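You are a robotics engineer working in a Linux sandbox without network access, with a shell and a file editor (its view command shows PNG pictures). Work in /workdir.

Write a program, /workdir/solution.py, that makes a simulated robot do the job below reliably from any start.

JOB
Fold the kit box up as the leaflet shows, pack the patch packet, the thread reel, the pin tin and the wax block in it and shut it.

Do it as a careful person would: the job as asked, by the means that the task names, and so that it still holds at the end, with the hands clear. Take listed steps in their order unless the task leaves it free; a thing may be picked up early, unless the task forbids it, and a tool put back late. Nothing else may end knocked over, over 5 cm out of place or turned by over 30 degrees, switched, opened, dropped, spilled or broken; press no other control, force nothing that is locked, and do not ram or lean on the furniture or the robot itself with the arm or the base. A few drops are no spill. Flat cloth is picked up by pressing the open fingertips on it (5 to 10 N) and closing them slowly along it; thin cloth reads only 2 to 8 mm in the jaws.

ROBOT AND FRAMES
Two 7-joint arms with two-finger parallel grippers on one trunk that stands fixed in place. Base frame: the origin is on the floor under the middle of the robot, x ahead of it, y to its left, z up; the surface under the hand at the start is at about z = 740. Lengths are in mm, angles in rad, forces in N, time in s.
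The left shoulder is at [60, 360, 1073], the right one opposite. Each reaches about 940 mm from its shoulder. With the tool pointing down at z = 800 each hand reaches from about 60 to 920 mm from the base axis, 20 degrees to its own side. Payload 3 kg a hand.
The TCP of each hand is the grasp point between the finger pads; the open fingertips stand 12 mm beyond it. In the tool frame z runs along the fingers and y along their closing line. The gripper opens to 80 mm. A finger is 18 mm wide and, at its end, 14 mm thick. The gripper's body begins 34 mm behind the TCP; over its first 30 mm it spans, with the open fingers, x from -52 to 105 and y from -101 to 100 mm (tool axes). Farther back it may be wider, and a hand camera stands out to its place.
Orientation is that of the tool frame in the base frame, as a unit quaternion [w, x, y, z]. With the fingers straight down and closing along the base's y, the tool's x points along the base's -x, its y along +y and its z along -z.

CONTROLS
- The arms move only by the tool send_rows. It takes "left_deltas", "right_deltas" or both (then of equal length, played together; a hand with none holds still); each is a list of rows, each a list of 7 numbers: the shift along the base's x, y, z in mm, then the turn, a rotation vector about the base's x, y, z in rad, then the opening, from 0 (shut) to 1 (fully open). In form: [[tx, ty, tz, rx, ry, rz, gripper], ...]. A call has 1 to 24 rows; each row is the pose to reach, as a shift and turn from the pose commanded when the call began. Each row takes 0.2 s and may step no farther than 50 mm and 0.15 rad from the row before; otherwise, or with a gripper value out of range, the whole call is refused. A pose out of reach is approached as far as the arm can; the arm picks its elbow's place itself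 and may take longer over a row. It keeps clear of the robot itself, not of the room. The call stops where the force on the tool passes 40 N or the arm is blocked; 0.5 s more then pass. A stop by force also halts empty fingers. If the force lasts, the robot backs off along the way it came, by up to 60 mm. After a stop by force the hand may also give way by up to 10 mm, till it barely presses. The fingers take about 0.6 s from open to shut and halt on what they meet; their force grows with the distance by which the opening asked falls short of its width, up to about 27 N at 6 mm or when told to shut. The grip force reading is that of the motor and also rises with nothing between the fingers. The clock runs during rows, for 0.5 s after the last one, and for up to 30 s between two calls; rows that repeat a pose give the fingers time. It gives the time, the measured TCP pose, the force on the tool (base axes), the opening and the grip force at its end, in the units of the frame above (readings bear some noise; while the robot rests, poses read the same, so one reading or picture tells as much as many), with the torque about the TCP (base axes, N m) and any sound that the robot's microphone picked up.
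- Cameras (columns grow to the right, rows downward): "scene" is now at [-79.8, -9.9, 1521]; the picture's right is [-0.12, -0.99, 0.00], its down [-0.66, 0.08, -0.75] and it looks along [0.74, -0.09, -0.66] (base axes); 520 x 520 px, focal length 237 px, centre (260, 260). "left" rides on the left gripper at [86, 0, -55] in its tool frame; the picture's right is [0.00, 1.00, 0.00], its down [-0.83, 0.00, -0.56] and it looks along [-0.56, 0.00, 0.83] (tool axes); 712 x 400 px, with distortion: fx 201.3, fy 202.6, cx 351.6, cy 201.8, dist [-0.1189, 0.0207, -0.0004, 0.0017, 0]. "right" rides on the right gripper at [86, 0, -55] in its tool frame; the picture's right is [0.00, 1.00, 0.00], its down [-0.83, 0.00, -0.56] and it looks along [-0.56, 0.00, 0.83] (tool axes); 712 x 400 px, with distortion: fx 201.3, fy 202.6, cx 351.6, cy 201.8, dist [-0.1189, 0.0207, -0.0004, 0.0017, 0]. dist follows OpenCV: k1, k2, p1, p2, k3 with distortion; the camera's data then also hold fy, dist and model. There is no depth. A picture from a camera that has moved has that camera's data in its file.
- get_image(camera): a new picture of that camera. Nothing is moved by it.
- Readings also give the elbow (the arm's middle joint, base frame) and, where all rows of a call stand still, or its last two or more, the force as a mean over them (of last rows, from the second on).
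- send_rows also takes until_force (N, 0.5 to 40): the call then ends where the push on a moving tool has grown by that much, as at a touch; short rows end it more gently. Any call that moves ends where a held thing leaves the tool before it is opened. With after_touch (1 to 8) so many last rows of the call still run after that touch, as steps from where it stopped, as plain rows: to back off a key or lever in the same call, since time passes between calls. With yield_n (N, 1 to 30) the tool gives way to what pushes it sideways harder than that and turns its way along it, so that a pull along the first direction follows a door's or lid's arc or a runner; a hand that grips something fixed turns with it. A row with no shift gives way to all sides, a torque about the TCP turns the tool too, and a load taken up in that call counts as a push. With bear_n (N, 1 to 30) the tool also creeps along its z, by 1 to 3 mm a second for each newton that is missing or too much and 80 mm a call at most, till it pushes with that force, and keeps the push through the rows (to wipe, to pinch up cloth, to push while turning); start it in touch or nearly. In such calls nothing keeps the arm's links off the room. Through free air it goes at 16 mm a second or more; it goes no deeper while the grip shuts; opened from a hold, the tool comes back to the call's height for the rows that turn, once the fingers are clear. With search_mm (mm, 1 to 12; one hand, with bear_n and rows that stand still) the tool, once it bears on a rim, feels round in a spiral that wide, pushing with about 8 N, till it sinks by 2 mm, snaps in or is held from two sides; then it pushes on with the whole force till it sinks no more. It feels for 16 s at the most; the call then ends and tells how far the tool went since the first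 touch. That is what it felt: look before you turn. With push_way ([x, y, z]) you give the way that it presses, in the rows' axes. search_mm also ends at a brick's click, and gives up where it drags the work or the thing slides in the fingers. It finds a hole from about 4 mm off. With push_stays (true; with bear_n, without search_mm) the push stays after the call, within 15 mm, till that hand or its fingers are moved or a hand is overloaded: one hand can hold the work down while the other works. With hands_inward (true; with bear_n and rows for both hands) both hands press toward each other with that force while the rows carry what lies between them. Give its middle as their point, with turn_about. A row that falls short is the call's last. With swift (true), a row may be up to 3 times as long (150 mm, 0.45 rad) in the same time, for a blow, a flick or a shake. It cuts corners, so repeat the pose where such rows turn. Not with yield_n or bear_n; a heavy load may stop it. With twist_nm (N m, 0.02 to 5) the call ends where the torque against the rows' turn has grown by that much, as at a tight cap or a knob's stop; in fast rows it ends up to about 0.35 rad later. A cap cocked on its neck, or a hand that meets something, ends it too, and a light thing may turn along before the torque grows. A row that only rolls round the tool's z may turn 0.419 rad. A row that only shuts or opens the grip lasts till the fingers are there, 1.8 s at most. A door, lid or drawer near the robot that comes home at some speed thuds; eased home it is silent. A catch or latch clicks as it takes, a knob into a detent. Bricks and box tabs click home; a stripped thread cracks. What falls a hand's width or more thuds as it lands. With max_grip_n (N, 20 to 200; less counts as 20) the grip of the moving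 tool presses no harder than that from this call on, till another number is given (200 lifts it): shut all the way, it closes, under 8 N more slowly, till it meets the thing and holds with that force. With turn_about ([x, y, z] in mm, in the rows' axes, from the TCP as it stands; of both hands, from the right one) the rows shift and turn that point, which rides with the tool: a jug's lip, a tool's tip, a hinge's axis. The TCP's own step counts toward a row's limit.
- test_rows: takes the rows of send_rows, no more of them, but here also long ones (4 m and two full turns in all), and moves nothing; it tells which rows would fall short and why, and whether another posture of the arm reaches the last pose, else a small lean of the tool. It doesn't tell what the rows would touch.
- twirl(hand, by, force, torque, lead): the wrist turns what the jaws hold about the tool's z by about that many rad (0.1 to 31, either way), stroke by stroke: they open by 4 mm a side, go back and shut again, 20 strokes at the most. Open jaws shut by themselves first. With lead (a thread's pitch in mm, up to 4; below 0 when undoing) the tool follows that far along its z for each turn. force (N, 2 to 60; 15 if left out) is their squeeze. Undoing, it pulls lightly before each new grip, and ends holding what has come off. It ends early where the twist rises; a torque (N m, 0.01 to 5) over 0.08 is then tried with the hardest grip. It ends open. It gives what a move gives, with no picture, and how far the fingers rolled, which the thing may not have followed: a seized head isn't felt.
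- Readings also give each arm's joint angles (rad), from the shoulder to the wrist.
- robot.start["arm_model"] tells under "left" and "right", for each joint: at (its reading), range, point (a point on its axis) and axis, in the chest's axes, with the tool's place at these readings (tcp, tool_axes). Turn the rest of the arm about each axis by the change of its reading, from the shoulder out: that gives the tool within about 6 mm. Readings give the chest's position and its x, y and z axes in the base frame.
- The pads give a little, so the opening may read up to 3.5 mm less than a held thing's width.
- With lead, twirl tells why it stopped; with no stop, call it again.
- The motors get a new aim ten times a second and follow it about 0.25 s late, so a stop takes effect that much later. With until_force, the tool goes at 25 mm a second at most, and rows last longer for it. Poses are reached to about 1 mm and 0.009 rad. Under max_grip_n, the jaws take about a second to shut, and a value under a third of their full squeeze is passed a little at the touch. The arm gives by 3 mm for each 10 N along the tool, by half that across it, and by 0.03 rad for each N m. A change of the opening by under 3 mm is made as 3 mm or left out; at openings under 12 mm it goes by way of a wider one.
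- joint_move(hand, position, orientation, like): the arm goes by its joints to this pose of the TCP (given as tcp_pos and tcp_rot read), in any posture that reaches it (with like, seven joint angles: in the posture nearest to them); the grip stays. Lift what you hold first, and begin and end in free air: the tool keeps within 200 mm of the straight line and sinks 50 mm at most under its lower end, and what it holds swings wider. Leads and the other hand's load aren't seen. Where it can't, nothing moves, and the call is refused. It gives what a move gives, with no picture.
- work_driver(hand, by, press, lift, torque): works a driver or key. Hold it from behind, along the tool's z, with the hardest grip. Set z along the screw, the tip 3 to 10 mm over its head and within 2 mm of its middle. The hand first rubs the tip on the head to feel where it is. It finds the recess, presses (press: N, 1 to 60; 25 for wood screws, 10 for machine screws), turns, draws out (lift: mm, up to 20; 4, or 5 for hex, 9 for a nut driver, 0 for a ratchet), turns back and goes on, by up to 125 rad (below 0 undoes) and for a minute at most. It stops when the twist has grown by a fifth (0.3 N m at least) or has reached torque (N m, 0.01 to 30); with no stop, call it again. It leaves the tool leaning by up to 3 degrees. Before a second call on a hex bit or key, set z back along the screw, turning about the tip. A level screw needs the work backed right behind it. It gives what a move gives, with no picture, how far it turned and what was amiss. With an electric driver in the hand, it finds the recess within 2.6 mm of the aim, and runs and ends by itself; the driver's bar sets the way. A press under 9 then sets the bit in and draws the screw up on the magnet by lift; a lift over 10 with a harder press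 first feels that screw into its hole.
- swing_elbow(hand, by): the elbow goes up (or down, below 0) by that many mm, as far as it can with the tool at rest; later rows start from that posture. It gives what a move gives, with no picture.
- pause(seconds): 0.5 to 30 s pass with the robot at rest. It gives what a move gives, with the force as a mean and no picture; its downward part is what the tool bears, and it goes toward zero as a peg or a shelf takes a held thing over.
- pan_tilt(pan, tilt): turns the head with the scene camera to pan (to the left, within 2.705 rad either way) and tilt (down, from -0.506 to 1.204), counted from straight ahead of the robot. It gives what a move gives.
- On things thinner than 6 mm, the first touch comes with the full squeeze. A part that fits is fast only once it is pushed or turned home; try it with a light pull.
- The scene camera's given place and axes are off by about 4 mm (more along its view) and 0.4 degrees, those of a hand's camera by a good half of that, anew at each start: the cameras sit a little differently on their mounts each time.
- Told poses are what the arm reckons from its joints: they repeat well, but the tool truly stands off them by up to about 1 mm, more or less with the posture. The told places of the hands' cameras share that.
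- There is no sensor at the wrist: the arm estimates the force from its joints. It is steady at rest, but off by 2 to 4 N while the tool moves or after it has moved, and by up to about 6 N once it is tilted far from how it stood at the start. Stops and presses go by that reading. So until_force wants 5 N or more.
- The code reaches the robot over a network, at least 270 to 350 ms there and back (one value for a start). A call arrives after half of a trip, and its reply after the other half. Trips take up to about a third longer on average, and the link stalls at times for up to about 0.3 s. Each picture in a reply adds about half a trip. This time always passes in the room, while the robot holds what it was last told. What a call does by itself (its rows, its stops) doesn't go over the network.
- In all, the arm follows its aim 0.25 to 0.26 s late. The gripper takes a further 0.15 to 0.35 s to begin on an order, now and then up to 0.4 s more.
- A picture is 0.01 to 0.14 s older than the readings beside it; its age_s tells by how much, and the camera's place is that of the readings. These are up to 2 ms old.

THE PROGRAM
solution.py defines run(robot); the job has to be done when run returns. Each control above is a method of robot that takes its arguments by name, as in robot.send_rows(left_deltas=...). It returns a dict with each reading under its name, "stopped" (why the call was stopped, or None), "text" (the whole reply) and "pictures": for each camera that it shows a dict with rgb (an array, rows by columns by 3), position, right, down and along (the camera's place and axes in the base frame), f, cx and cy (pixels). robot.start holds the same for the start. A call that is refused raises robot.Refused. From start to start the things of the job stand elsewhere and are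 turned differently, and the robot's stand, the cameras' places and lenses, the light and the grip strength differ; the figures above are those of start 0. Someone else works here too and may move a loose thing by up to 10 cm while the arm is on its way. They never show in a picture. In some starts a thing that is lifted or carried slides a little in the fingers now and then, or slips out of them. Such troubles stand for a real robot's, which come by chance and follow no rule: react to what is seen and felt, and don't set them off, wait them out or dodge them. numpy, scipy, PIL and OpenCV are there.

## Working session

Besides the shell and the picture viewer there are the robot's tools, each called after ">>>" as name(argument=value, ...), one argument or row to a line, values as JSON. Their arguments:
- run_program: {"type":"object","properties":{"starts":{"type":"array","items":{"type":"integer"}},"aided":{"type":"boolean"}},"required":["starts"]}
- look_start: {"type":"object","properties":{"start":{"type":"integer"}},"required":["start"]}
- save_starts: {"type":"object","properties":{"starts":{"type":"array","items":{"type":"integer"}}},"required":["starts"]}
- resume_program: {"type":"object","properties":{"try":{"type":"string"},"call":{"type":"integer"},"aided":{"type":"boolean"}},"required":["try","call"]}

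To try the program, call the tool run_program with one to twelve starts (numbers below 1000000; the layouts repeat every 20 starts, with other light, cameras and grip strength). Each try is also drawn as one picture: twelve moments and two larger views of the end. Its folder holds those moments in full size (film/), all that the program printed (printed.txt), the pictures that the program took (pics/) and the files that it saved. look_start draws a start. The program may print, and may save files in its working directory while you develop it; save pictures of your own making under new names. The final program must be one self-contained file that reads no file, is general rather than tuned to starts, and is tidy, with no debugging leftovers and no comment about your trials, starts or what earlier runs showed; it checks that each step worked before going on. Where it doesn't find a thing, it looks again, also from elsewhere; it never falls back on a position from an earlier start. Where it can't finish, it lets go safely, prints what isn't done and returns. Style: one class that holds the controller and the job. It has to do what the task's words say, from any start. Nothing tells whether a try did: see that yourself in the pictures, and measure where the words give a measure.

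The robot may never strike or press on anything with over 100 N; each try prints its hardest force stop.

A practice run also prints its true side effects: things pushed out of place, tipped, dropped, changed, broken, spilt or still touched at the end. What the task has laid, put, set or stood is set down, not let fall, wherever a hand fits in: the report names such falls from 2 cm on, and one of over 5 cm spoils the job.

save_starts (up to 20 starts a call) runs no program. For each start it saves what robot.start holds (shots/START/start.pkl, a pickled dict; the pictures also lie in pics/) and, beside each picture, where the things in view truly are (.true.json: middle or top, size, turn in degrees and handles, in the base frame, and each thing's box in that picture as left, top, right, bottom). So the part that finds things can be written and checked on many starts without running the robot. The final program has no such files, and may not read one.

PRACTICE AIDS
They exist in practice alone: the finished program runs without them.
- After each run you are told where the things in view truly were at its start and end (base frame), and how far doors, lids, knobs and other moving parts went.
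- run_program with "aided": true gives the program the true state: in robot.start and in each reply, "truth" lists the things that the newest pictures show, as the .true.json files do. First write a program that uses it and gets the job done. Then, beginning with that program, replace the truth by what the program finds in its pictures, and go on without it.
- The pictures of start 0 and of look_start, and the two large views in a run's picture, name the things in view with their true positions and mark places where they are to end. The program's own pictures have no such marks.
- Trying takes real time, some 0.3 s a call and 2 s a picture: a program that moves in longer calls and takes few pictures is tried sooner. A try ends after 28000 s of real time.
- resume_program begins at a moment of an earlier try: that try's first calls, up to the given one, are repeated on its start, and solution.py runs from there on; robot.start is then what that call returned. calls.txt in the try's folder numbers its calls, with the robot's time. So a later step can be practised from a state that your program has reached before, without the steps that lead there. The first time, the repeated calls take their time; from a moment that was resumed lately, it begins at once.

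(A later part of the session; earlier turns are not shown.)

```bash
cd /workdir && ls && diff main.py old/main_v12.py && wc main.py && sed -n 1,330p main.py
```

```text
G
L
S
TL
blk.py
blk2.py
blk3.py
bundle.py
c1.py
c2.py
cal.py
col.py
cr2.py
crop.py
dev.py
ds.py
eg.py
ends.py
fake.py
fl.py
ih.py
kin.py
lf.py
lk.py
m.py
main.py
mk.py
mp.py
mv.py
old
ov.py
pics
pv.py
q.py
rect.py
rl.py
runs
shots
solution.py
st.py
start0
sw.py
sw2.py
t1.py
t2.py
t3.py
t4.py
ta.py
tabs.py
tc.py
th.py
tl.py
ts.py
tv.py
v
world.pkl
 1492  9653 78186 main.py
"""Fold the kit box, pack the four things in it and shut it.

Box frame: X to the box's right, Y towards its lid, Z up from the table; mm and degrees.
A place is (x, y, yaw) on the table. A hand pose is (x, y, z, azimuth of the hand's camera,
lean towards x, lean towards y, opening); with no lean the fingers point straight down.
"""
import itertools
import re
from collections import namedtuple

import cv2
import numpy as np
from scipy.ndimage import maximum_filter1d
from scipy.spatial.transform import Rotation

L, R = 'left', 'right'
OTHER = {L: R, R: L}
SIGN = {L: -1, R: 1}                # side of the box
TABLE = 740.0
SHOULDER = {L: (60, 360, 1073), R: (60, -360, 1073)}
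WRIST_MIDDLE = {L: -45, R: 45}      # camera azimuth at mid wrist travel, from the way to the shoulder
WRIST_BACK, WRIST_ASIDE = 207, 88   # the wrist's place from the TCP
WRIST_NEAR, WRIST_FAR, WRIST_FARTHEST, WRIST_TURN = 245, 692, 714, 150
ELBOW_OUT = (-1.45, 0.87, 1.45, 2.35, -1.08, 1.03)      # joint angles for a hand straight ahead of its shoulder
TIP, TIP_CORNER, PAD = (0, 0, 12), (-9, 0, 12), (0, 0, 6)
FINGER = 14                         # from the shut pads to a finger's back
SKIM = 0.7                          # fingertip height that just clears the table
HOVER = 105                         # fingertip height that clears the walls
CARRY, OVER_WALL = 14, 68           # heights of a held thing's underside
IN_BOX = 9.5                        # fingertip height at which the palm just clears the walls
BEFORE_BOX = -195                   # Y at which a held thing is raised to cross the front wall
LIFTED = 17                         # a finger gets under a panel that stands at this angle

FRONT_STATION = (490, -135, 180)    # both arms reach the sides and the front wall here
BACK_STATION = (480, 45, 180)       # and the lid here
BENCH = (280, 1000, -480, 560)      # x and y range in which things are looked for

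MID = 1.5                           # creases lie in the middle of the card
FRONT_THICKNESS = 9.2               # of the front wall, the ears and the inner wall together
WALL, SIDE_X, EAR_Y, FLOOR_Y, LID_X, LID_Y, FLAP_Y = 51, 86.5, 78.3, 81.6, 82, 132.6, 286
LID = FLAP_Y - LID_Y

# A grip on a thing: the hand's azimuth in the thing's frame, the width held, the hand's lean, the play of each
# open jaw, the shift from the thing's middle, and the height of the fingertips over its underside.
Grip = namedtuple('Grip', 'azimuth width lean play shift gap')

# A way in which a thing can lie. looks: its convex parts by colour; grips: the hand's azimuth in the thing's
# frame, the width held, and how far off the middle it may be held.
Lie = namedtuple('Lie', 'solid symmetry looks grips')


def cos(degrees):
    return np.cos(np.radians(degrees))


def sin(degrees):
    return np.sin(np.radians(degrees))


def wrap(degrees):
    return (degrees + 180) % 360 - 180


def way(degrees):
    return np.array([cos(degrees), sin(degrees)])


def turn(vector):
    """Rotation matrix of a rotation vector in degrees."""
    return cv2.Rodrigues(np.radians(np.array(vector, float)))[0]


def tool_axes(pose):
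    return turn([-pose[5], pose[4], 0]) @ turn([0, 0, pose[3]]) @ np.diag([1.0, -1, -1])


def placed(points, place, height=0):
    """Points of a thing's own frame, in the base frame."""
    return np.asarray(points, float) @ turn([0, 0, place[2]]).T + (place[0], place[1], TABLE + height)


def local(points, place):
    """Points of the base frame, in a thing's own frame."""
    return (np.asarray(points, float) - (place[0], place[1], TABLE)) @ turn([0, 0, place[2]])


def between(a, b, share):
    """The place that lies so far along from place a to place b."""
    return np.array(a) + share * np.array([b[0] - a[0], b[1] - a[1], wrap(b[2] - a[2])])


def around(place, span):
    return place[0] - span, place[0] + span, place[1] - span, place[1] + span


def prism(outline, low, high):
    return np.array([(x, y, z) for z in (low, high) for x, y in outline], float)


def cuboid(x0, x1, y0, y1, z0, z1):
    return prism([(x0, y0), (x1, y0), (x1, y1), (x0, y1)], z0, z1)


def ring(radius, corners):
    return [radius * way(90 + 360 * k / corners) for k in range(corners)]


def wheel(outline, thickness, axle):
    """A prism that lies on its rim, with its axis along y at this height."""
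    return prism(outline, -thickness / 2, thickness / 2)[:, (1, 2, 0)] + (0, 0, axle)


def edge_points(solid, spacing=5):
    """Points along the edges of a prism's two faces."""
    return np.vstack([np.linspace(a, b, int(np.linalg.norm(b - a) / spacing) + 2)
                      for face in np.split(solid, 2) for a, b in zip(face, np.roll(face, 1, axis=0))])


def sample(image, pixels):
    return cv2.remap(image, pixels.astype(np.float32), None, cv2.INTER_LINEAR)


def hand_solids(opening):
    """The gripper as boxes in the tool frame: body, back block, camera, wrist and fingers."""
    solids = [cuboid(-32, 32, -100, 100, -125, -34), cuboid(-52, 0, -16, 16, -100, -45),
              cuboid(0, 105, -22, 22, -100, -49), cuboid(-60, 60, -70, 70, -300, -125)]
    for s in (1, -1):
        pad = opening / 2
        solids += [cuboid(-9, 9, s * pad, s * (pad + 14), -6, 12),
                   cuboid(-9, 9, s * (pad + 2), s * (pad + 20), -20, -6),
                   cuboid(-9, 9, s * (pad + 6), s * (pad + 26), -34, -20)]
    return solids


def box_panels():
    """Panel name: (parent, point on its crease, crease axis, outline as it lies flat)."""
    def rect(half, y0, y1):
        return [(-half, y0), (half, y0), (half, y1), (-half, y1)]

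    panels = {
        'floor': (None, None, None, rect(SIDE_X, -FLOOR_Y, FLOOR_Y)),
        'front wall': ('floor', (0, -FLOOR_Y), (-1, 0), rect(87.5, -LID_Y - 1, -FLOOR_Y)),
        'wall top': ('front wall', (0, -LID_Y), (-1, 0), rect(83, -140.3, -LID_Y)),
        'inner wall': ('wall top', (0, -139.3), (-1, 0), rect(82.5, -188.5, -139.3)),
        'back wall': ('floor', (0, FLOOR_Y), (1, 0), rect(86, FLOOR_Y, LID_Y)),
        'lid': ('back wall', (0, LID_Y), (1, 0), rect(LID_X, LID_Y, FLAP_Y)),
        'lid flap': ('lid', (0, FLAP_Y), (1, 0), [(-77, FLAP_Y), (77, FLAP_Y), (65, 328), (-65, 328)]),
    }
    side = np.array([(SIDE_X, -EAR_Y), (137.5, -EAR_Y), (137.5, EAR_Y), (SIDE_X, EAR_Y)])
    ear = np.array([(89.3, EAR_Y), (135.7, EAR_Y), (135.7, 118), (125.8, 138), (89.3, 138)])
    wing = np.array([(LID_X, 139), (93, 142), (103, 150), (113, 163), (125, 186), (125, 262.5), (LID_X, 279)])
    for name, s in SIGN.items():
        panels[name + ' side'] = ('floor', (s * SIDE_X, 0), (0, -s), side * (s, 1))
        panels[name + ' front ear'] = (name + ' side', (0, -EAR_Y), (-1, 0), ear * (s, -1))
        panels[name + ' back ear'] = (name + ' side', (0, EAR_Y), (1, 0), ear * (s, 1))
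        panels[name + ' lid wing'] = ('lid', (s * LID_X, 0), (0, -s), wing * (s, 1))
    return panels


PANELS = box_panels()

# Panels that are raised by their cut edge: outward way, distance of the crease, length.
EDGES = {'right side': (way(0), SIDE_X, 51.3), 'left side': (way(180), SIDE_X, 51.3),
         'right lid wing': (way(0), LID_X, 43), 'left lid wing': (way(180), LID_X, 43),
         'inner wall': (way(270), LID_Y, 54.9), 'lid flap': (way(90), FLAP_Y, 42)}

LABEL = [(-13.5, -22), (13.5, -22), (17.5, -12), (17.5, 12), (13.5, 22), (-13.5, 22), (-17.5, 12), (-17.5, -12)]
PACKET = Lie(cuboid(-62.5, 62.5, -23, 23, 0, 20), 180,
             {'pale': [prism(LABEL, 4, 20)],
              'brown': [cuboid(-61, -16, -21, 21, 4, 17.5), cuboid(16, 61, -21, 21, 4, 17.5)]},
             [(0, 46, 25), (180, 46, 25)])
REEL = Lie(prism(ring(20, 18), 0, 28), 20,
           {'pale': [prism(ring(20, 18), 26.5, 28)], 'dark': [prism(ring(2, 4), 27, 28)]},
           [(azimuth, 40, 0) for azimuth in range(0, 360, 20)])
TIN = Lie(cuboid(-29, 29, -18, 18, 0, 19), 180, {'red': [cuboid(-29, 29, -18, 18, 14, 19)]},
          [(0, 36, 17), (180, 36, 17), (90, 58, 0), (270, 58, 0)])
WAX = Lie(prism(ring(20.8, 6), 0, 18), 60, {'yellow': [prism(ring(19.5, 6), 1, 18)]},
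          [(azimuth, 36, 0) for azimuth in range(30, 360, 60)])

# How each thing lies, and how it may come to lie if it slips from the fingers: upside down or on its side.
THINGS = {
    'patch packet': [PACKET],
    'thread reel': [
        REEL, REEL._replace(looks={'pale': REEL.looks['pale']}),
        Lie(wheel(ring(20, 18), 28, 20), 180, {'thread': [wheel(ring(18, 12), 24, 20)]}, [(0, 28, 0), (180, 28, 0)])],
    'pin tin': [
        TIN, TIN._replace(looks={'metal': [cuboid(-28, 28, -17, 17, 17, 19)]}),
        Lie(cuboid(-29, 29, -9.5, 9.5, 0, 36), 360,
            {'red': [cuboid(-29, 29, 4, 9.5, 0, 36)], 'metal': [cuboid(-27, 27, -9.5, 4, 33, 35)]},
            [(0, 19, 17), (180, 19, 17), *TIN.grips[2:]])],
    'wax block': [
        WAX,
        Lie(wheel(ring(20.8, 6), 18, 18), 180, {'yellow': [wheel(ring(19.5, 6), 17, 18)]}, [(0, 18, 0), (180, 18, 0)])],
}

# X and Y where a thing is lowered into the box, and the Y to which it is then slid.
SLOTS = {'patch packet': (-32, 2, 6), 'thread reel': (33, 35, 56), 'pin tin': (33, -18, 6), 'wax block': (33, -47, -45)}

# The leaflet leans on a stand; it is known by the three brown figures in its lowest row.
LEAFLET_STAND = np.array([(x, y, z) for y in (-212, 212) for x, z in ((0, 0), (193, 0), (135, 265), (125, 265))], float)
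LEAFLET_FIGURES = [np.array([(up * sin(27), y, up * cos(27)) for y, up in figure]) for figure in (
    [(195, 60), (154, 87), (105, 66), (145, 38)],
    [(77, 58), (32, 91), (-28, 67), (-26, 50), (17, 16), (76, 42)],
    [(-93, 14), (-93, 83), (-157, 83), (-157, 14)])]


class KitBoxJob:
    """Drives both arms and does the job. A step that goes wrong raises RuntimeError."""

    def __init__(self, robot):
        self.robot = robot
        self.reply = robot.start
        self.aim = {}                               # commanded pose of each hand
        for hand in (L, R):
            self.aim[hand] = self.measured(hand)
        self.pins = {L: False, R: False}            # whether a hand pins the box
        self.gripped = {L: None, R: None}           # what a hand has in its jaws
        self.clicks = 0                             # how many have been heard
        self.mount = {camera: np.zeros(6) for camera in (L, R, 'scene')}
        self.card_colour = {}                       # the card's colour in each camera
        self.box = None                             # place of the box
        self.fold = dict.fromkeys(PANELS, 0.0)      # angle of each crease
        self.things = {}                            # place of each thing
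        self.lie = {name: lies[0] for name, lies in THINGS.items()}
        self.upset = set()                          # things that may lie otherwise by now
        self.leaflet = None                         # place of the middle of its foot
        self.bare = None                            # map of the room on the table, in mm
        self.clutter = np.zeros((0, 3))             # points on other things

    # ---- Moving ----

    def wrist_middle(self, hand, position):
        """The azimuth at which the wrist is in the middle of its travel."""
        x, y = np.subtract(SHOULDER[hand][:2], position[:2])
        return np.degrees(np.arctan2(y, x)) % 360 + WRIST_MIDDLE[hand]

    def stretch(self, hand, pose):
        """The distance from shoulder to wrist."""
        x, y, z = (pose[:3] - SHOULDER[hand]) @ tool_axes(pose)
        return np.hypot(np.hypot(x, y) - WRIST_ASIDE, z - WRIST_BACK)

    def reaches(self, hand, pose, far=WRIST_FAR):
        return WRIST_NEAR < self.stretch(hand, pose) < far and abs(pose[3] - self.wrist_middle(hand, pose)) < WRIST_TURN

    def measured(self, hand):
        w, x, y, z = self.reply[hand + '_tcp_rot']
        axes = Rotation.from_quat([x, y, z, w]).as_matrix()
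        position = np.array(self.reply[hand + '_tcp_pos'], float)
        back = -axes[:, 2]
        lean = back[:2] / max(np.hypot(*back[:2]), 1e-9) * np.degrees(np.arccos(np.clip(back[2], -1, 1)))
        camera = turn([lean[1], -lean[0], 0]) @ axes[:, 0]
        near = self.aim[hand][3] if hand in self.aim else self.wrist_middle(hand, position)
        azimuth = near + wrap(np.degrees(np.arctan2(camera[1], camera[0])) - near)
        return np.array([*position, azimuth, *lean, self.reply[hand + '_width']])

    def force(self, hand):
        return np.array(self.reply[hand + '_contact_force'], float)

    def at(self, hand, x, y, z, azimuth, opening=0, lean=(0, 0), point=TIP, place=None):
        """The pose that puts a point of the tool at x, y, z of a place's frame (by default the box's)."""
        place = self.box if place is None else place
        position = placed((x, y, z), place)
        middle = self.wrist_middle(hand, position)
        pose = np.array([*position, middle + wrap(azimuth + place[2] - middle),
                         *(turn([0, 0, place[2]])[:2, :2] @ lean), opening])
        pose[:3] -= tool_axes(pose) @ point
        return pose

    def changed(self, pose, height=None, rise=0, opening=None):
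        pose = pose.copy()
        pose[2] = (pose[2] if height is None else TABLE + TIP[2] + height) + rise
        pose[6] = pose[6] if opening is None else opening
        return pose

    def move(self, ways, step=40, turn_step=7.4, **options):
        """Take the hands through their lists of poses together."""
        rows = {}
        for hand, poses in ways.items():
            rows[hand], a = [], self.aim[hand]
            for b in poses:
                d = b - a
                size = max(np.linalg.norm(d[:3]) / step, (abs(d[3]) + np.hypot(d[4], d[5])) / turn_step)
                rows[hand] += list(np.linspace(a, b, max(1, int(np.ceil(size - 1e-6))) + 1)[1:])
                a = b
        count, done = max(map(len, rows.values())), 0
        rows = {hand: (poses + [poses[-1]] * count)[:count] for hand, poses in rows.items()}
        while done < count:
            aims = dict(self.aim)
            self.send({hand: poses[done:done + 24] for hand, poses in rows.items()}, options)
            self.clicks += (self.reply.get('heard') or '').count('click')
            stop = self.reply['stopped']
            if not stop:
                done += 24
                continue
            self.aim = {hand: np.array([*self.measured(hand)[:6], self.aim[hand][6]]) for hand in (L, R)}
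            if 'held thing left' in stop and not any(self.gripped.values()):
                # Card that slides on between the fingers is no mishap.
                done += min(int(re.search(r'row (\d+)', stop)[1]), count - done - 1)
                rows = {hand: rows.get(hand, [aims[hand]] * count) for hand in (L, R)}
            elif 'until_force' in options and 'held thing left' not in stop:
                break
            else:
                raise RuntimeError(stop)

    def send(self, rows, options):
        call = {}
        for hand, poses in rows.items():
            a = self.aim[hand]
            call[hand + '_deltas'] = [
                [*map(float, b[:3] - a[:3]),
                 *map(float, Rotation.from_matrix(tool_axes(b) @ tool_axes(a).T).as_rotvec()),
                 float(np.clip(b[6] / 80, 0, 1))] for b in poses]
        self.reply = self.robot.send_rows(**call, **options)
        self.aim.update({hand: poses[-1].copy() for hand, poses in rows.items()})

    def fly(self, hand, poses, step=40):
        """Move through free air, and make up for it if the arm ends off its aim."""
        self.move({hand: poses}, step)
        for _ in range(2):
            now = self.measured(hand)
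            if np.abs(now - poses[-1])[:6].max() < 1.6:
                return
            self.aim[hand][:6] = now[:6]
            self.move({hand: poses[-1:]}, 20)
        if np.abs(self.measured(hand) - poses[-1])[:6].max() > 6:
            self.aim[hand][:6] = self.measured(hand)[:6]
            raise RuntimeError(f'the {hand} hand falls short of its aim')

    def rise(self, hand, height=HOVER):
        if self.pins[hand]:
```

```bash
cd /workdir && ./G 074_start56 '^#21' '^#22' | cut -c1-260 | head -80
```

```text
#21 t=1281 pack wax block
1285.4 pack:1068 l[2.1 -119.9 289.7] e[0.7 0.3 -0.3] F[-1 0 0] w10.3 g0 | [475 46 -178] WT89 LF72 FW89 IW90 RFE90 LFE90 RS89 LS90 LBE91
p112 box [-1.1 0.1 0.5] 0.91
1287.1 survey:815 l[1.4 -124.3 289.6] e[0.7 -0.2 -0.4] F[-2 0 1] w0.0 g22 | RLW93
1289.5 survey:815 l[-168.7 -118.1 290.1] e[0.5 0.1 0.1] F[-0 0 -2] w0.0 g23 | LLW90
p114 wax block lie0 1.86 [-2.4 -1.3 4.1]
p114 wax block [517.6 210.7 38.1] [-2.4 -1.3 4.1]
1294.9 pick:895 l[-47.9 -163.4 91.3] e[0.4 -0.3 -0.7] F[-2 -1 0] w54.0 g0 | 
p115 wax block lie0 1.89 [-0.1 0.9 0]
p115 wax block [519.9 212.9 34] [-0.1 0.9 0]
1296.9 pick:903 l[-49.6 -165.3 34.2] e[1.1 -0.1 -0.8] F[-0 1 1] w54.0 g0 | 
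1299.8 pick:909 l[-50.4 -164.6 1.2] e[0.3 0.6 -0.8] F[-3 -2 1] w54.0 g0 | 
1302.0 pick:914 l[-50.3 -164.6 1.3] e[0.4 0.6 -0.7] F[-3 -2 2] w35.0 g19 | 
1303.3 pick:914 l[-50.3 -164.6 1.3] e[0.4 0.6 -0.7] F[-3 -2 1] w35.0 g19 | 
p117 seat 0.1 1.00 [-0.5 -0.3 4.3] 0
1305.4 pick:917 l[-50 -165.2 14.9] e[0.7 0.1 -1.1] F[2 -2 0] w35.0 g19 | 
1310.6 carry:955 l[35.9 -194.7 15.5] e[0.1 0.1 -0.5] F[-2 -1 0] w30.8 g17 | 
1312.1 stow:1038 l[36.3 -194.7 69.2] e[0.5 0.2 -0.8] F[-1 0 1] w30.8 g17 | 
p118 seat 10.9 0.42 [-0.3 0.1 18.2] 0
1315.4 stow:1038 l[33.5 -74.6 69.7] e[-0.4 -0.7 -0.3] F[-1 -1 1] w30.8 g17 | [479 21 -175] RBE88 BW41
p119 seat 11.6 0.54 [-0.4 -0.2 18.7] 0
p119 box [-5.1 25.1 -2.5] 0.27 NOFIT
p119 box [-0.4 0.6 -0.5] 0.98
1317.7 stow:1051 l[33.1 -37.4 69.5] e[0 -0.9 -0.5] F[-1 -1 1] w30.8 g17 | 
1320.7 lower:928 l[32.7 -37.3 36.6] e[-0.4 -0.8 27.1] F[-1 -1 3] w30.8 g18 stopped in row 11 (left hand): the force on the tool changed by as much as was asked; the commanded pose now lies on the row's line, as far along
1322.2 stow:1057 l[33.6 -39 43.6] e[0.5 0.5 1] F[-1 -1 -0] w30.8 g17 | 
1323.8 lower:928 l[33.3 -39.6 35.7] e[0.3 -0.1 26.2] F[-3 -1 3] w30.8 g18 stopped in row 4 (left hand): the force on the tool changed by as much as was asked; the commanded pose now lies on the row's line, as far along a
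1325.2 stow:1057 l[32.6 -42.4 41.8] e[-0.4 0.1 0.1] F[-2 -1 0] w30.8 g18 | 
1326.8 lower:928 l[32.6 -42.3 35] e[-0.4 0.2 25.5] F[-2 -2 2] w30.8 g18 stopped in row 4 (left hand): the force on the tool changed by as much as was asked; the commanded pose now lies on the row's line, as far along as 
1328.1 stow:1061 l[33.2 -34 35.8] e[0.2 0.5 0.3] F[-3 -1 2] w30.8 g17 | 
1329.5 release:935 l[33.2 -34.1 35.8] e[0.2 0.4 0.3] F[-2 -1 2] w41.8 g0 | 
1331.3 release:937 l[33.6 -34.3 90.3] e[0.6 0.1 -0.2] F[-1 -0 0] w41.8 g0 | 
1332.4 pack:1078 l[33.7 -34.4 105.3] e[0.7 0.1 0.3] F[-1 -0 0] w41.8 g0 | 
1334.2 pack:1078 l[0.6 -0.6 150.2] e[0.3 -0 0.2] F[-1 -0 0] w79.8 g0 | 
p120 box [-0.2 0.8 -0.1] 0.99
p120 wax block lie0 1.44 [-2.4 -2.6 -22.2]
p120 wax block [440.6 51.4 -18.2] [-2.4 -2.6 -22.2] LIE0/36
pat[-31.9 2.8 13] y-90 t0 thr[33.1 57.3 17] y-102 t0 pin[32.8 8.2 12] y-91 t0 wax[33 -36 22] y179 t36
#22 t=1334 shut
```

```bash
cd /workdir && sed -n 330,790p main.py
```

```text
        if self.pins[hand]:
            self.pins[hand] = False
            self.move({hand: [self.changed(self.aim[hand], rise=14)]}, 4)
        if self.aim[hand][2] < TABLE + height:
            self.move({hand: [self.changed(self.aim[hand], height)]})

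    def travel(self, hand, *poses):
        """Leave the work upwards and go through these poses."""
        self.rise(hand)
        self.fly(hand, list(poses))

    def aside(self, hand, pose):
        """The pose, shifted to the hand's own side."""
        pose = self.changed(pose, 150)
        pose[1] = np.clip(pose[1] + np.sign(SHOULDER[hand][1]) * 180, -470, 470)
        pose[0] = np.clip(pose[0], 460, 520)
        return pose

    def elbow_out(self, hand):
        """How far the elbow is swung from the top to the arm's own side, in degrees."""
        x, y, _ = self.aim[hand][:3] - SHOULDER[hand]
        elbow = np.subtract(self.reply[hand + '_elbow'], SHOULDER[hand])
        out = np.sign(SHOULDER[hand][1]) * (x * elbow[1] - y * elbow[0]) / np.hypot(x, y)
        return np.degrees(np.arctan2(out, elbow[2]))

    def set_elbow_out(self, hand, pose):
        """Go to a pose by the joints, into the posture with the elbow out."""
        x, y, _ = pose[:3] - SHOULDER[hand]
        side = np.sign(SHOULDER[hand][1])
        like = [*ELBOW_OUT, float(side * np.radians(pose[3] - self.wrist_middle(hand, pose)))]
        like[0] -= float(side * np.arctan2(y, x))
        orientation = np.roll(Rotation.from_matrix(tool_axes(pose)).as_quat(), 1)
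        self.reply = self.robot.joint_move(hand=hand, position=pose[:3].tolist(),
                                           orientation=orientation.tolist(), like=like)
        self.aim[hand] = np.array([*pose[:6], self.aim[hand][6]])

    def stand_by(self, hand, pose):
        """Wait beside a pose with the elbow out, which keeps the two wrists apart."""
        self.travel(hand, self.aside(hand, pose))
        if self.elbow_out(hand) < 35:
            self.set_elbow_out(hand, self.aim[hand])

    def resting(self, hand):
        return self.at(hand, 0, 0, 240, 0, 80, place=(450, np.sign(SHOULDER[hand][1]) * 430, 180))

    def rest(self, hand):
        """Put a hand at its own side, out of the other's way and the head camera's view."""
        pose = self.resting(hand)
        if np.abs(pose - self.aim[hand]).max() > 1:
            self.travel(hand, *([self.aside(hand, self.aim[hand])] if self.aim[hand][2] < pose[2] - 50 else []), pose)

    def unwind(self):
        """Bring back a shoulder or wrist that has flipped over, since it has little travel left there."""
        for hand in (L, R):
            angles = self.reply[hand + '_joint angles']
            if angles[2] < -0.8 or angles[5] < 0:
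                self.rise(hand, 240)
                self.rest(OTHER[hand])
                self.set_elbow_out(hand, self.resting(hand))

    def set_jaws(self, hand, opening, **options):
        """Open or shut the jaws and wait till they stand still; returns their width."""
        width = np.inf
        for _ in range(4):
            self.move({hand: [self.changed(self.aim[hand], opening=opening)] * 2}, **options)
            before, width = width, self.reply[hand + '_width']
            if abs(width - opening) < 1.5 or abs(width - before) < 0.7:
                break
        return width

    def pin(self, hand, x, y, azimuth, opening=0, lean=(0, 0), z=3, force=23):
        """Pin the box to the table with the fingertips."""
        def over(height):
            return self.at(hand, x, y, z + height, azimuth, opening, lean)

        self.stand_by(hand, over(0))
        self.fly(hand, [over(max(55, HOVER - z))])
        self.move({hand: [over(9)]}, 25)
        idle = self.force(hand)[2]
        self.pins[hand] = True
        trial = force / 4
        self.move({hand: [over(height) for height in (6, 4, 2.8, 2, 1.4, 0.8, 0.2, -0.4, -1)]
                   + [over(-trial * share) for share in (0.33, 0.5, 0.75, 1)]})
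        depth = np.clip(trial * force / max(self.force(hand)[2] - idle, 1), 3, 12)
        self.move({hand: [over(-depth)]}, 2)
        if self.force(hand)[2] - idle < force / 3:
            raise RuntimeError(f'the {hand} hand does not bear on the box')

    def set_up(self, hand, spot, *pin):
        """Bring a hand over its spot (x, y, azimuth), pin the box with the other and look at it."""
        other = OTHER[hand]
        for _ in range(3):
            self.rise(hand)
            self.travel(other, self.aside(other, self.aim[other]))
            over = self.at(hand, *spot[:2], 130, spot[2])
            self.travel(hand, over)
            if self.elbow_out(hand) < 22:
                self.stand_by(hand, over)
                self.fly(hand, [over])
            before = self.box
            self.look(hand)
            if np.abs(self.box - before).max() < 15:
                before = self.box
                self.pin(other, *pin)
                view = self.look(hand)
                if np.abs(self.box - before).max() < 8:
                    return view
        raise RuntimeError('the box does not lie still')

    # ---- Seeing ----

    def picture(self, camera):
        return self.robot.get_image(camera=camera)['pictures'][camera]

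    def view(self, camera):
        """A new picture, undistorted, as maps of how well each pixel fits each colour (1 at best)."""
        picture = self.picture(camera)
        focal, size = (355, (780, 780)) if camera == 'scene' else (300, (1100, 620))
        given = np.array([[picture['f'], 0, picture['cx'] - 0.5],
                          [0, picture.get('fy', picture['f']), picture['cy'] - 0.5], [0, 0, 1]])
        lens = np.array([[focal, 0, size[0] / 2], [0, focal, size[1] / 2], [0, 0, 1]])
        maps = cv2.initUndistortRectifyMap(given, np.array(picture.get('dist', np.zeros(5)), float), None,
                                           lens, size, cv2.CV_32FC1)
        rgb = cv2.GaussianBlur(np.asarray(picture['rgb'], np.float32), (0, 0), 0.6)
        rgb = cv2.remap(rgb, *maps, cv2.INTER_LINEAR, borderValue=(-1e6,) * 3)
        view = self.mounted(dict(lens=lens, seen=(rgb[..., 0] >= 0).astype(np.uint8), told=(
            np.array(picture['position']), np.array([picture['right'], picture['down'], picture['along']]))),
            self.mount[camera])
        view['seen'] &= 1 - self.outline(view, self.hands_in_view(camera), grow=4)
        r, g, b = np.log(np.maximum(rgb, 0) + 4).transpose(2, 0, 1)
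        colour = np.dstack([r - g, g - b, g])
        if camera not in self.card_colour:
            self.card_colour[camera] = self.card_sample(view, colour)
        red, yellow, light = (colour - self.card_colour[camera].astype(np.float32)).transpose(2, 0, 1)
        table = np.minimum(1.7 - np.hypot(red + 0.12, yellow + 0.125) / 0.035, (light + 0.4) / 0.2)
        mat = np.minimum(1.7 - np.hypot(red + 0.235, yellow + 0.335) / 0.05, (0.2 - light) / 0.1)
        fits = {'card': (red + yellow + 0.12) / 0.1,
                'brown': np.minimum((red + 0.01) / 0.08, (0.25 - np.abs(yellow - red + 0.1)) / 0.08),
                'red': np.minimum((red - yellow - 0.35) / 0.25, (red - 0.1) / 0.1),
                'yellow': np.minimum((yellow - 0.27) / 0.2, (yellow - red - 0.15) / 0.15),
                'pale': np.minimum((-0.17 - yellow) / 0.05, (red + yellow + light / 4 + 0.43) / 0.1),
                'dark': (cv2.medianBlur(light, 5) + cv2.GaussianBlur(light, (0, 0), 6) - 2 * light - 0.3) / 0.3,
                'thread': np.min([(-0.3 - light) / 0.2, (red + 0.05) / 0.07, (red - yellow - 0.05) / 0.06,
                                  (0.4 - red + yellow) / 0.1], axis=0),
                'metal': np.minimum((-0.34 - red - yellow) / 0.07, (red + yellow + light / 8 + 0.53) / 0.05),
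                'cloth': (-0.42 - red) / 0.1,
                'bare': np.maximum(table, mat)}
        view.update({name: np.clip(fit, -4, 1) * view['seen'] for name, fit in fits.items()}, light=light)
        return view

    def mounted(self, view, error):
        """The view from a camera that sits off its told place by this shift and turn."""
        position, axes = view['told']
        return {**view, 'position': position + error[:3] @ axes, 'matrix': view['lens'] @ turn(error[3:]) @ axes}

    def hands_in_view(self, camera):
        solids = []
        for hand in (L, R):
            pose = self.measured(hand)
            parts = hand_solids(pose[6])
            if hand == camera:
                parts = [cuboid(-22, 22, -98, 98, -60, -34)] + parts[4:]
            solids += [edge_points(part, 12) @ tool_axes(pose).T + pose[:3] for part in parts]
        return solids

    def card_sample(self, view, colour):
        """The card's colour: read off the box, or before that is found, judged from the table's."""
        if self.box is None:
            table = self.outline(view, [placed(cuboid(350, 900, -400, 300, 0, 0), (0, 0, 0))])
            samples = colour[table & view['seen'] > 0]
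            warmth = samples[:, 0] + samples[:, 1]
            low, high = np.percentile(warmth, (5, 95))
            return np.median(samples[np.abs(warmth - 0.58 * high - 0.42 * low) < 0.08], axis=0) + (0.12, 0.125, -0.22)
        card = self.outline(view, self.box_solids()) & view['seen'] > 0
        if card.sum() < 500:
            raise RuntimeError('the box is not in view')
        return np.median(colour[card], axis=0)

    def project(self, view, points):
        """Pixels of base frame points, and whether they lie in front of the camera."""
        points = (points - view['position']) @ view['matrix'].T
        return points[..., :2] / np.maximum(points[..., 2:], 8), points[..., 2] > 8

    def outline(self, view, solids, grow=0):
        """Mask of the pixels that these convex solids cover."""
        mask = np.zeros(view['seen'].shape, np.uint8)
        for solid in solids:
            pixels, ahead = self.project(view, solid)
            if ahead.sum() > 2:
                cv2.fillConvexPoly(mask, cv2.convexHull(np.round(16 * pixels[ahead]).astype(np.int32)), 1, shift=4)
        return cv2.dilate(mask, np.ones((2 * grow + 1,) * 2, np.uint8)) if grow else mask

    def rim(self, view, solids, outer=True):
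        """Points on the rims of convex solids, as blends of their corners, with normals in the picture."""
        corners = np.vstack(solids)
        pixels, ahead = self.project(view, corners)
        blends, normals, first = [np.zeros((0, len(corners)))], [np.zeros((0, 2))], 0
        for solid in solids:
            own = np.arange(first, first + len(solid))
            first += len(solid)
            if not ahead[own].all():
                continue
            hull = own[cv2.convexHull(pixels[own].astype(np.float32), returnPoints=False)[:, 0]]
            for a, b in zip(hull, np.roll(hull, -1)):
                count, (du, dv) = int(np.linalg.norm(corners[a] - corners[b]) / 3.4), pixels[b] - pixels[a]
                if count and np.hypot(du, dv) > 2:
                    blend = np.zeros((count, len(corners)))
                    blend[:, a] = (np.arange(count) + 0.5) / count
                    blend[:, b] = 1 - blend[:, a]
                    blends.append(blend)
                    normals.append(np.tile(np.array([dv, -du]) / np.hypot(du, dv), (count, 1)))
        blends, normals = np.vstack(blends), np.vstack(normals)
        if not len(blends):
            return blends, normals
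        across = self.project(view, blends @ corners)[0][:, None] + normals[:, None] * [[-5], [0], [2.5], [5]]
        keep = sample(view['seen'], across).min(axis=1) > 0
        if outer:
            keep &= sample(self.outline(view, solids), across[:, 2:]).max(axis=1) == 0
        return blends[keep], normals[keep]

    def edges(self, image, pixels, normals, reach):
        """For each pixel, how far along its normal the image drops most, and by how much."""
        offsets = np.arange(-reach - 2, reach + 2.1, 0.5)
        lines = pixels[:, None] + normals[:, None] * offsets[:, None]
        profile = sum(sample(image, lines + k * normals[:, None, ::-1] * (1, -1)) for k in (-1.5, 0, 1.5)) / 3
        drop, offsets = profile[:, :-6] - profile[:, 6:], offsets[3:-3]
        best = np.clip((np.minimum(drop, 2 + drop / 10) * (1 - 0.4 * (offsets / reach) ** 2)).argmax(axis=1),
                       1, len(offsets) - 2)
        a, b, c = (drop[np.arange(len(best)), best + k] for k in (-1, 0, 1))
        return offsets[best] + np.clip((a - c) / np.minimum(a - 2 * b + c, -1e-6), -2, 2) / 4, b

    def fit(self, model, values, spread, reach=14):
        """Adjust values till the model's rims lie on edges. The model gives (view, colour, solids) triples.

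        Returns the values and the share of the rims that has an edge under it.
        """
        first = np.array(values, float)
        values, share = first.copy(), 0.0
        for reach in np.geomspace(reach, 3, 7):
            rows, misses, hits = [np.diag(1 / np.array(spread, float))], [(first - values) / spread], []
            nudged = [model(values + step) for step in 0.05 * np.eye(len(values))]
            for k, (view, colour, solids) in enumerate(model(values)):
                blends, normals = self.rim(view, solids)
                if not len(blends):
                    continue
                points = blends @ np.vstack(solids)
                pixels = self.project(view, points)[0]
                zoom = np.maximum(1, 230 / np.linalg.norm(points - view['position'], axis=1, keepdims=True))
                offsets, drops = self.edges(view[colour], pixels, normals * zoom, reach)
                slopes = [((self.project(parts[k][0], blends @ np.vstack(parts[k][2]))[0] - pixels)
                           * normals / zoom).sum(1) for parts in nudged]
                weights = 0.5 * np.clip(drops, 0, 1) / np.sqrt(1 + (3 * offsets / reach) ** 2)
                rows.append(np.array(slopes).T / 0.05 * weights[:, None])
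                misses.append(offsets * weights)
                hits += list((np.abs(offsets) < 2) & (drops > 0.5))
            values += np.linalg.lstsq(np.vstack(rows), np.concatenate(misses), rcond=None)[0]
            share = np.sum(hits) / max(len(hits), 16)
        return values, share

    def best_cover(self, view, solids, place, span):
        """The place, within this span of the given one, where the solids cover most card."""
        card = np.maximum(view['card'], -1)

        def cover(place):
            mask = self.outline(view, [placed(solid, place) for solid in solids])
            return cv2.mean(card, mask)[0] * cv2.countNonZero(mask)

        for steps in ((30, 30, 10), (10, 10, 3)):
            x, y, yaw = (step * np.arange(-(half // step), half // step + 1) for half, step in zip(span, steps))
            place = max(place + np.array(np.meshgrid(x, y, yaw)).reshape(3, -1).T, key=cover)
            span = (20, 20, 6)
        return place

    def top_view(self, view, colour, area, height, cell):
        """A colour's map over the area (x0, x1, y0, y1) at this height; rows go along y."""
        x, y = np.meshgrid(np.arange(*area[:2], cell), np.arange(*area[2:], cell))
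        pixels, ahead = self.project(view, np.dstack([x, y, np.full(x.shape, TABLE + height)]))
        return np.maximum(sample(view[colour], pixels), -1) * ahead

    def search(self, view, looks, area, yaws, cell):
        """The place in the area where a thing's top matches best, and how well (1 at best)."""
        corners = np.vstack(sum(looks.values(), []))
        maps = {colour: self.top_view(view, colour, area, corners[:, 2].max(), cell) for colour in looks}
        rim = round(10 / cell)
        half = int(np.hypot(corners[:, 0], corners[:, 1]).max() / cell) + rim + 1
        best = (None, -9)
        for yaw in yaws:
            matches = []
            for colour, solids in looks.items():
                inner = np.zeros((2 * half + 1,) * 2, np.uint8)
                for solid in solids:
                    pixels = np.round(placed(solid, (0, 0, yaw))[:, :2] / cell + half).astype(np.int32)
                    cv2.fillConvexPoly(inner, cv2.convexHull(pixels), 1)
                outer = cv2.dilate(inner, np.ones((2 * rim + 1,) * 2, np.uint8)) - inner
                matches.append(cv2.filter2D(maps[colour], -1, (inner / inner.sum() - outer / outer.sum()) / 2,
                                            borderType=cv2.BORDER_CONSTANT))
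            match = (np.min(matches, axis=0) + np.mean(matches, axis=0)) / 2
            row, column = np.unravel_index(match.argmax(), match.shape)
            if match.max() > best[1]:
                best = (np.array([area[0] + column * cell, area[2] + row * cell, yaw], float), match.max())
        return best

    # ---- Seeing the box ----

    def panels(self, **angles):
        """The panels in the box frame, folded as far as is known."""
        fold = {**self.fold, **angles}
        frames, solids = {}, []
        for name, (parent, point, axis, outline) in PANELS.items():
            rotation, shift = frames.get(parent, (np.eye(3), np.array([0, 0, MID])))
            if parent:
                bend, point = turn(np.array([*axis, 0]) * fold[name]), np.array([*point, 0])
                rotation, shift = rotation @ bend, shift + rotation @ (point - bend @ point)
            frames[name] = rotation, shift
            solids.append(prism(outline, -1.2, 1.2) @ rotation.T + shift)
        return solids

    def box_solids(self, place=None, **angles):
        return [placed(panel, self.box if place is None else place) for panel in self.panels(**angles)]

    def fit_box(self, view, place, reach=20):
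        """Fit the box's place to the picture; tells whether it fits well."""
        panels = self.panels()
        place, share = self.fit(lambda place: [(view, 'card', [placed(panel, place) for panel in panels])],
                                place, (10, 10, 4), reach)
        if share > 0.55:
            self.box = place
        return share > 0.55

    def find_box_in(self, view):
        """Find the box anew; if it is not where it was, search round about."""
        if not self.fit_box(view, self.box):
            if not self.fit_box(view, self.best_cover(view, self.panels(), self.box, (120, 120, 30))):
                raise RuntimeError('the box is not seen clearly')
        return view

    def look(self, camera):
        return self.find_box_in(self.view(camera))

    def angle(self, view, panel, low, high):
        """The angle within these bounds at which the panel's edges show best."""
        still = self.box_solids(**{panel: low - 1})

        def showing(angle):
            total = 0.0
            for solid, before in zip(self.box_solids(**{panel: angle}), still):
                blends, normals = self.rim(view, [solid], outer=False) if np.any(solid != before) else ([], [])
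                if len(blends):
                    across = self.project(view, blends @ solid)[0][:, None] + normals[:, None] * [[-1.5], [1.5]]
                    card = np.clip(-np.diff(sample(view['card'], across))[:, 0], 0, 1)
                    light = np.clip(np.diff(sample(view['light'], across))[:, 0] / 0.2, -1, 1)
                    edge = np.unique(normals, axis=0, return_inverse=True)[1].ravel()
                    total += card.sum() + np.abs(np.bincount(edge, light)).sum()
            return total

        best = max(np.arange(low, high + 1, 2.0), key=showing)
        self.fold[panel] = max(best + np.arange(-1.5, 2, 0.5), key=showing)
        return self.fold[panel]

    def check(self, camera, panel, scan, good):
        """Look whether a panel has come to stand at a good angle."""
        view = self.view(camera)
        self.angle(view, panel, *scan)
        self.fit_box(view, self.box)
        angle = self.angle(view, panel, *scan)
        if not good[0] <= angle <= good[1]:
            raise RuntimeError(f'the {panel} stands at {angle:.0f} degrees')

    def find_box(self):
        """Find the flat box with the head's camera."""
        for hand in (L, R):
            self.rest(hand)
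        self.box = None
        self.card_colour.clear()
        view = self.view('scene')
        place, _ = self.search(view, {'card': self.panels()}, (200, 1000, -640, 400), range(0, 360, 4), 6)
        if not self.fit_box(view, place, 8):
            self.robot.pan_tilt(pan=float(np.arctan2(place[1], place[0])), tilt=0.9)
            raise RuntimeError('the box is not seen')

    def calibrate(self, hand):
        """Find how a hand's camera sits on its mount, from views of the box from three sides."""
        self.rest(OTHER[hand])
        shoulder = np.array(SHOULDER[hand][:2])
        reach = self.box[:2] - shoulder
        spot = shoulder + reach * min(1, 660 / np.linalg.norm(reach))
        views = []
        for azimuth in self.wrist_middle(hand, spot) + np.sign(WRIST_MIDDLE[hand]) * np.array([-90, 0, 90]):
            self.travel(hand, self.at(hand, 0, 0, 150, azimuth, place=(*spot, 0)))
            views.append(self.view(hand))
        panels = self.panels()

        def model(values):
            solids = [placed(panel, values[6:]) for panel in panels]
            return [(self.mounted(view, values[:6]), 'card', solids) for view in views]

        values, share = self.fit(model, [*self.mount[hand], *self.box], (4, 4, 4, 0.4, 0.4, 0.4, 20, 20, 5), 24)
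        if share < 0.68:
            self.find_box()
            raise RuntimeError('the views of the box do not agree')
        self.mount[hand], self.box = values[:6], values[6:]

    # ---- Seeing the things ----

    def without(self, view, solids, colours, value=-1):
        """The view with these solids painted over in the colours' maps."""
        hidden = self.outline(view, solids, grow=2) > 0
        return {**view, **{colour: np.where(hidden, np.float32(value), view[colour]) for colour in colours}}

    def leaflet_solids(self):
        return [] if self.leaflet is None else [placed(LEAFLET_STAND, self.leaflet)]

    def find_leaflet(self, views):
        views = [self.without(view, self.box_solids(), ['card'], 0) for view in views]
        place = self.best_cover(views[-1], LEAFLET_FIGURES, np.array([820, -200, 0]), (120, 270, 0))
        place, share = self.fit(lambda place: [(view, 'card', [placed(figure, place) for figure in LEAFLET_FIGURES])
                                               for view in views], place, (10, 10, 2), 9)
        self.leaflet = place if share > 0.35 else None

    def fit_thing(self, view, lie, place):
        height = self.ground(place)
        return self.fit(lambda place: [(view, colour, [placed(solid, place, height) for solid in solids])
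                                       for colour, solids in lie.looks.items()], place, (8, 8, 15), 9)

    def seat(self, view, name, grip):
        """How far towards the camera a thing sits in the upright left hand's jaws, and whether it sits level."""
        pose = self.measured(L)
        tip = pose[:3] + tool_axes(pose) @ TIP

        def model(values):
            place = (*(tip[:2] + values[0] * way(pose[3])), pose[3] - grip.azimuth)
            return [(view, colour, [placed(solid, place, tip[2] - TABLE - grip.gap + values[1]) for solid in solids])
                    for colour, solids in self.lie[name].looks.items()]

        values, share = self.fit(model, (0, 0), (12, 1), 24)
        return values[0], share > 0.23

    def sighting(self, views, name, lie, area):
        """How surely a thing that lies so is seen within the area (0 if it is not), and where."""
        fallen = lie is not THINGS[name][0]
        others = [placed(self.lie[other].solid, place) for other, place in self.but(name).items()
                  if fallen or self.lie[other].looks.keys() & lie.looks.keys()]
        found = []
        for view in views:
            view = self.without(view, others + self.leaflet_solids(), lie.looks)
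            place, match = self.search(view, lie.looks, area, range(0, lie.symmetry, 12), 3)
            if (match > 0.43 and self.on_table(place)) if fallen else match > 0.36:
                found.append((place, match, view))
        if not found:
            return 0, None
        place, match, view = max(found, key=lambda result: result[1])
        place, share = max((self.fit_thing(view, lie, place + (0, 0, yaw)) for yaw in (0, -20, 20)),
                           key=lambda result: result[1])
        return (match + share - 0.2 * fallen) * (share > 0.4), place

    def find_thing(self, views, name, area):
        """Look for a thing within the area; notes its place and lie, and tells whether it was seen."""
        lies = THINGS[name] if name in self.upset else [self.lie[name]]
        sure, place, lie = max(((*self.sighting(views, name, lie, area), lie) for lie in lies),
                               key=lambda result: result[0])
        if sure:
```

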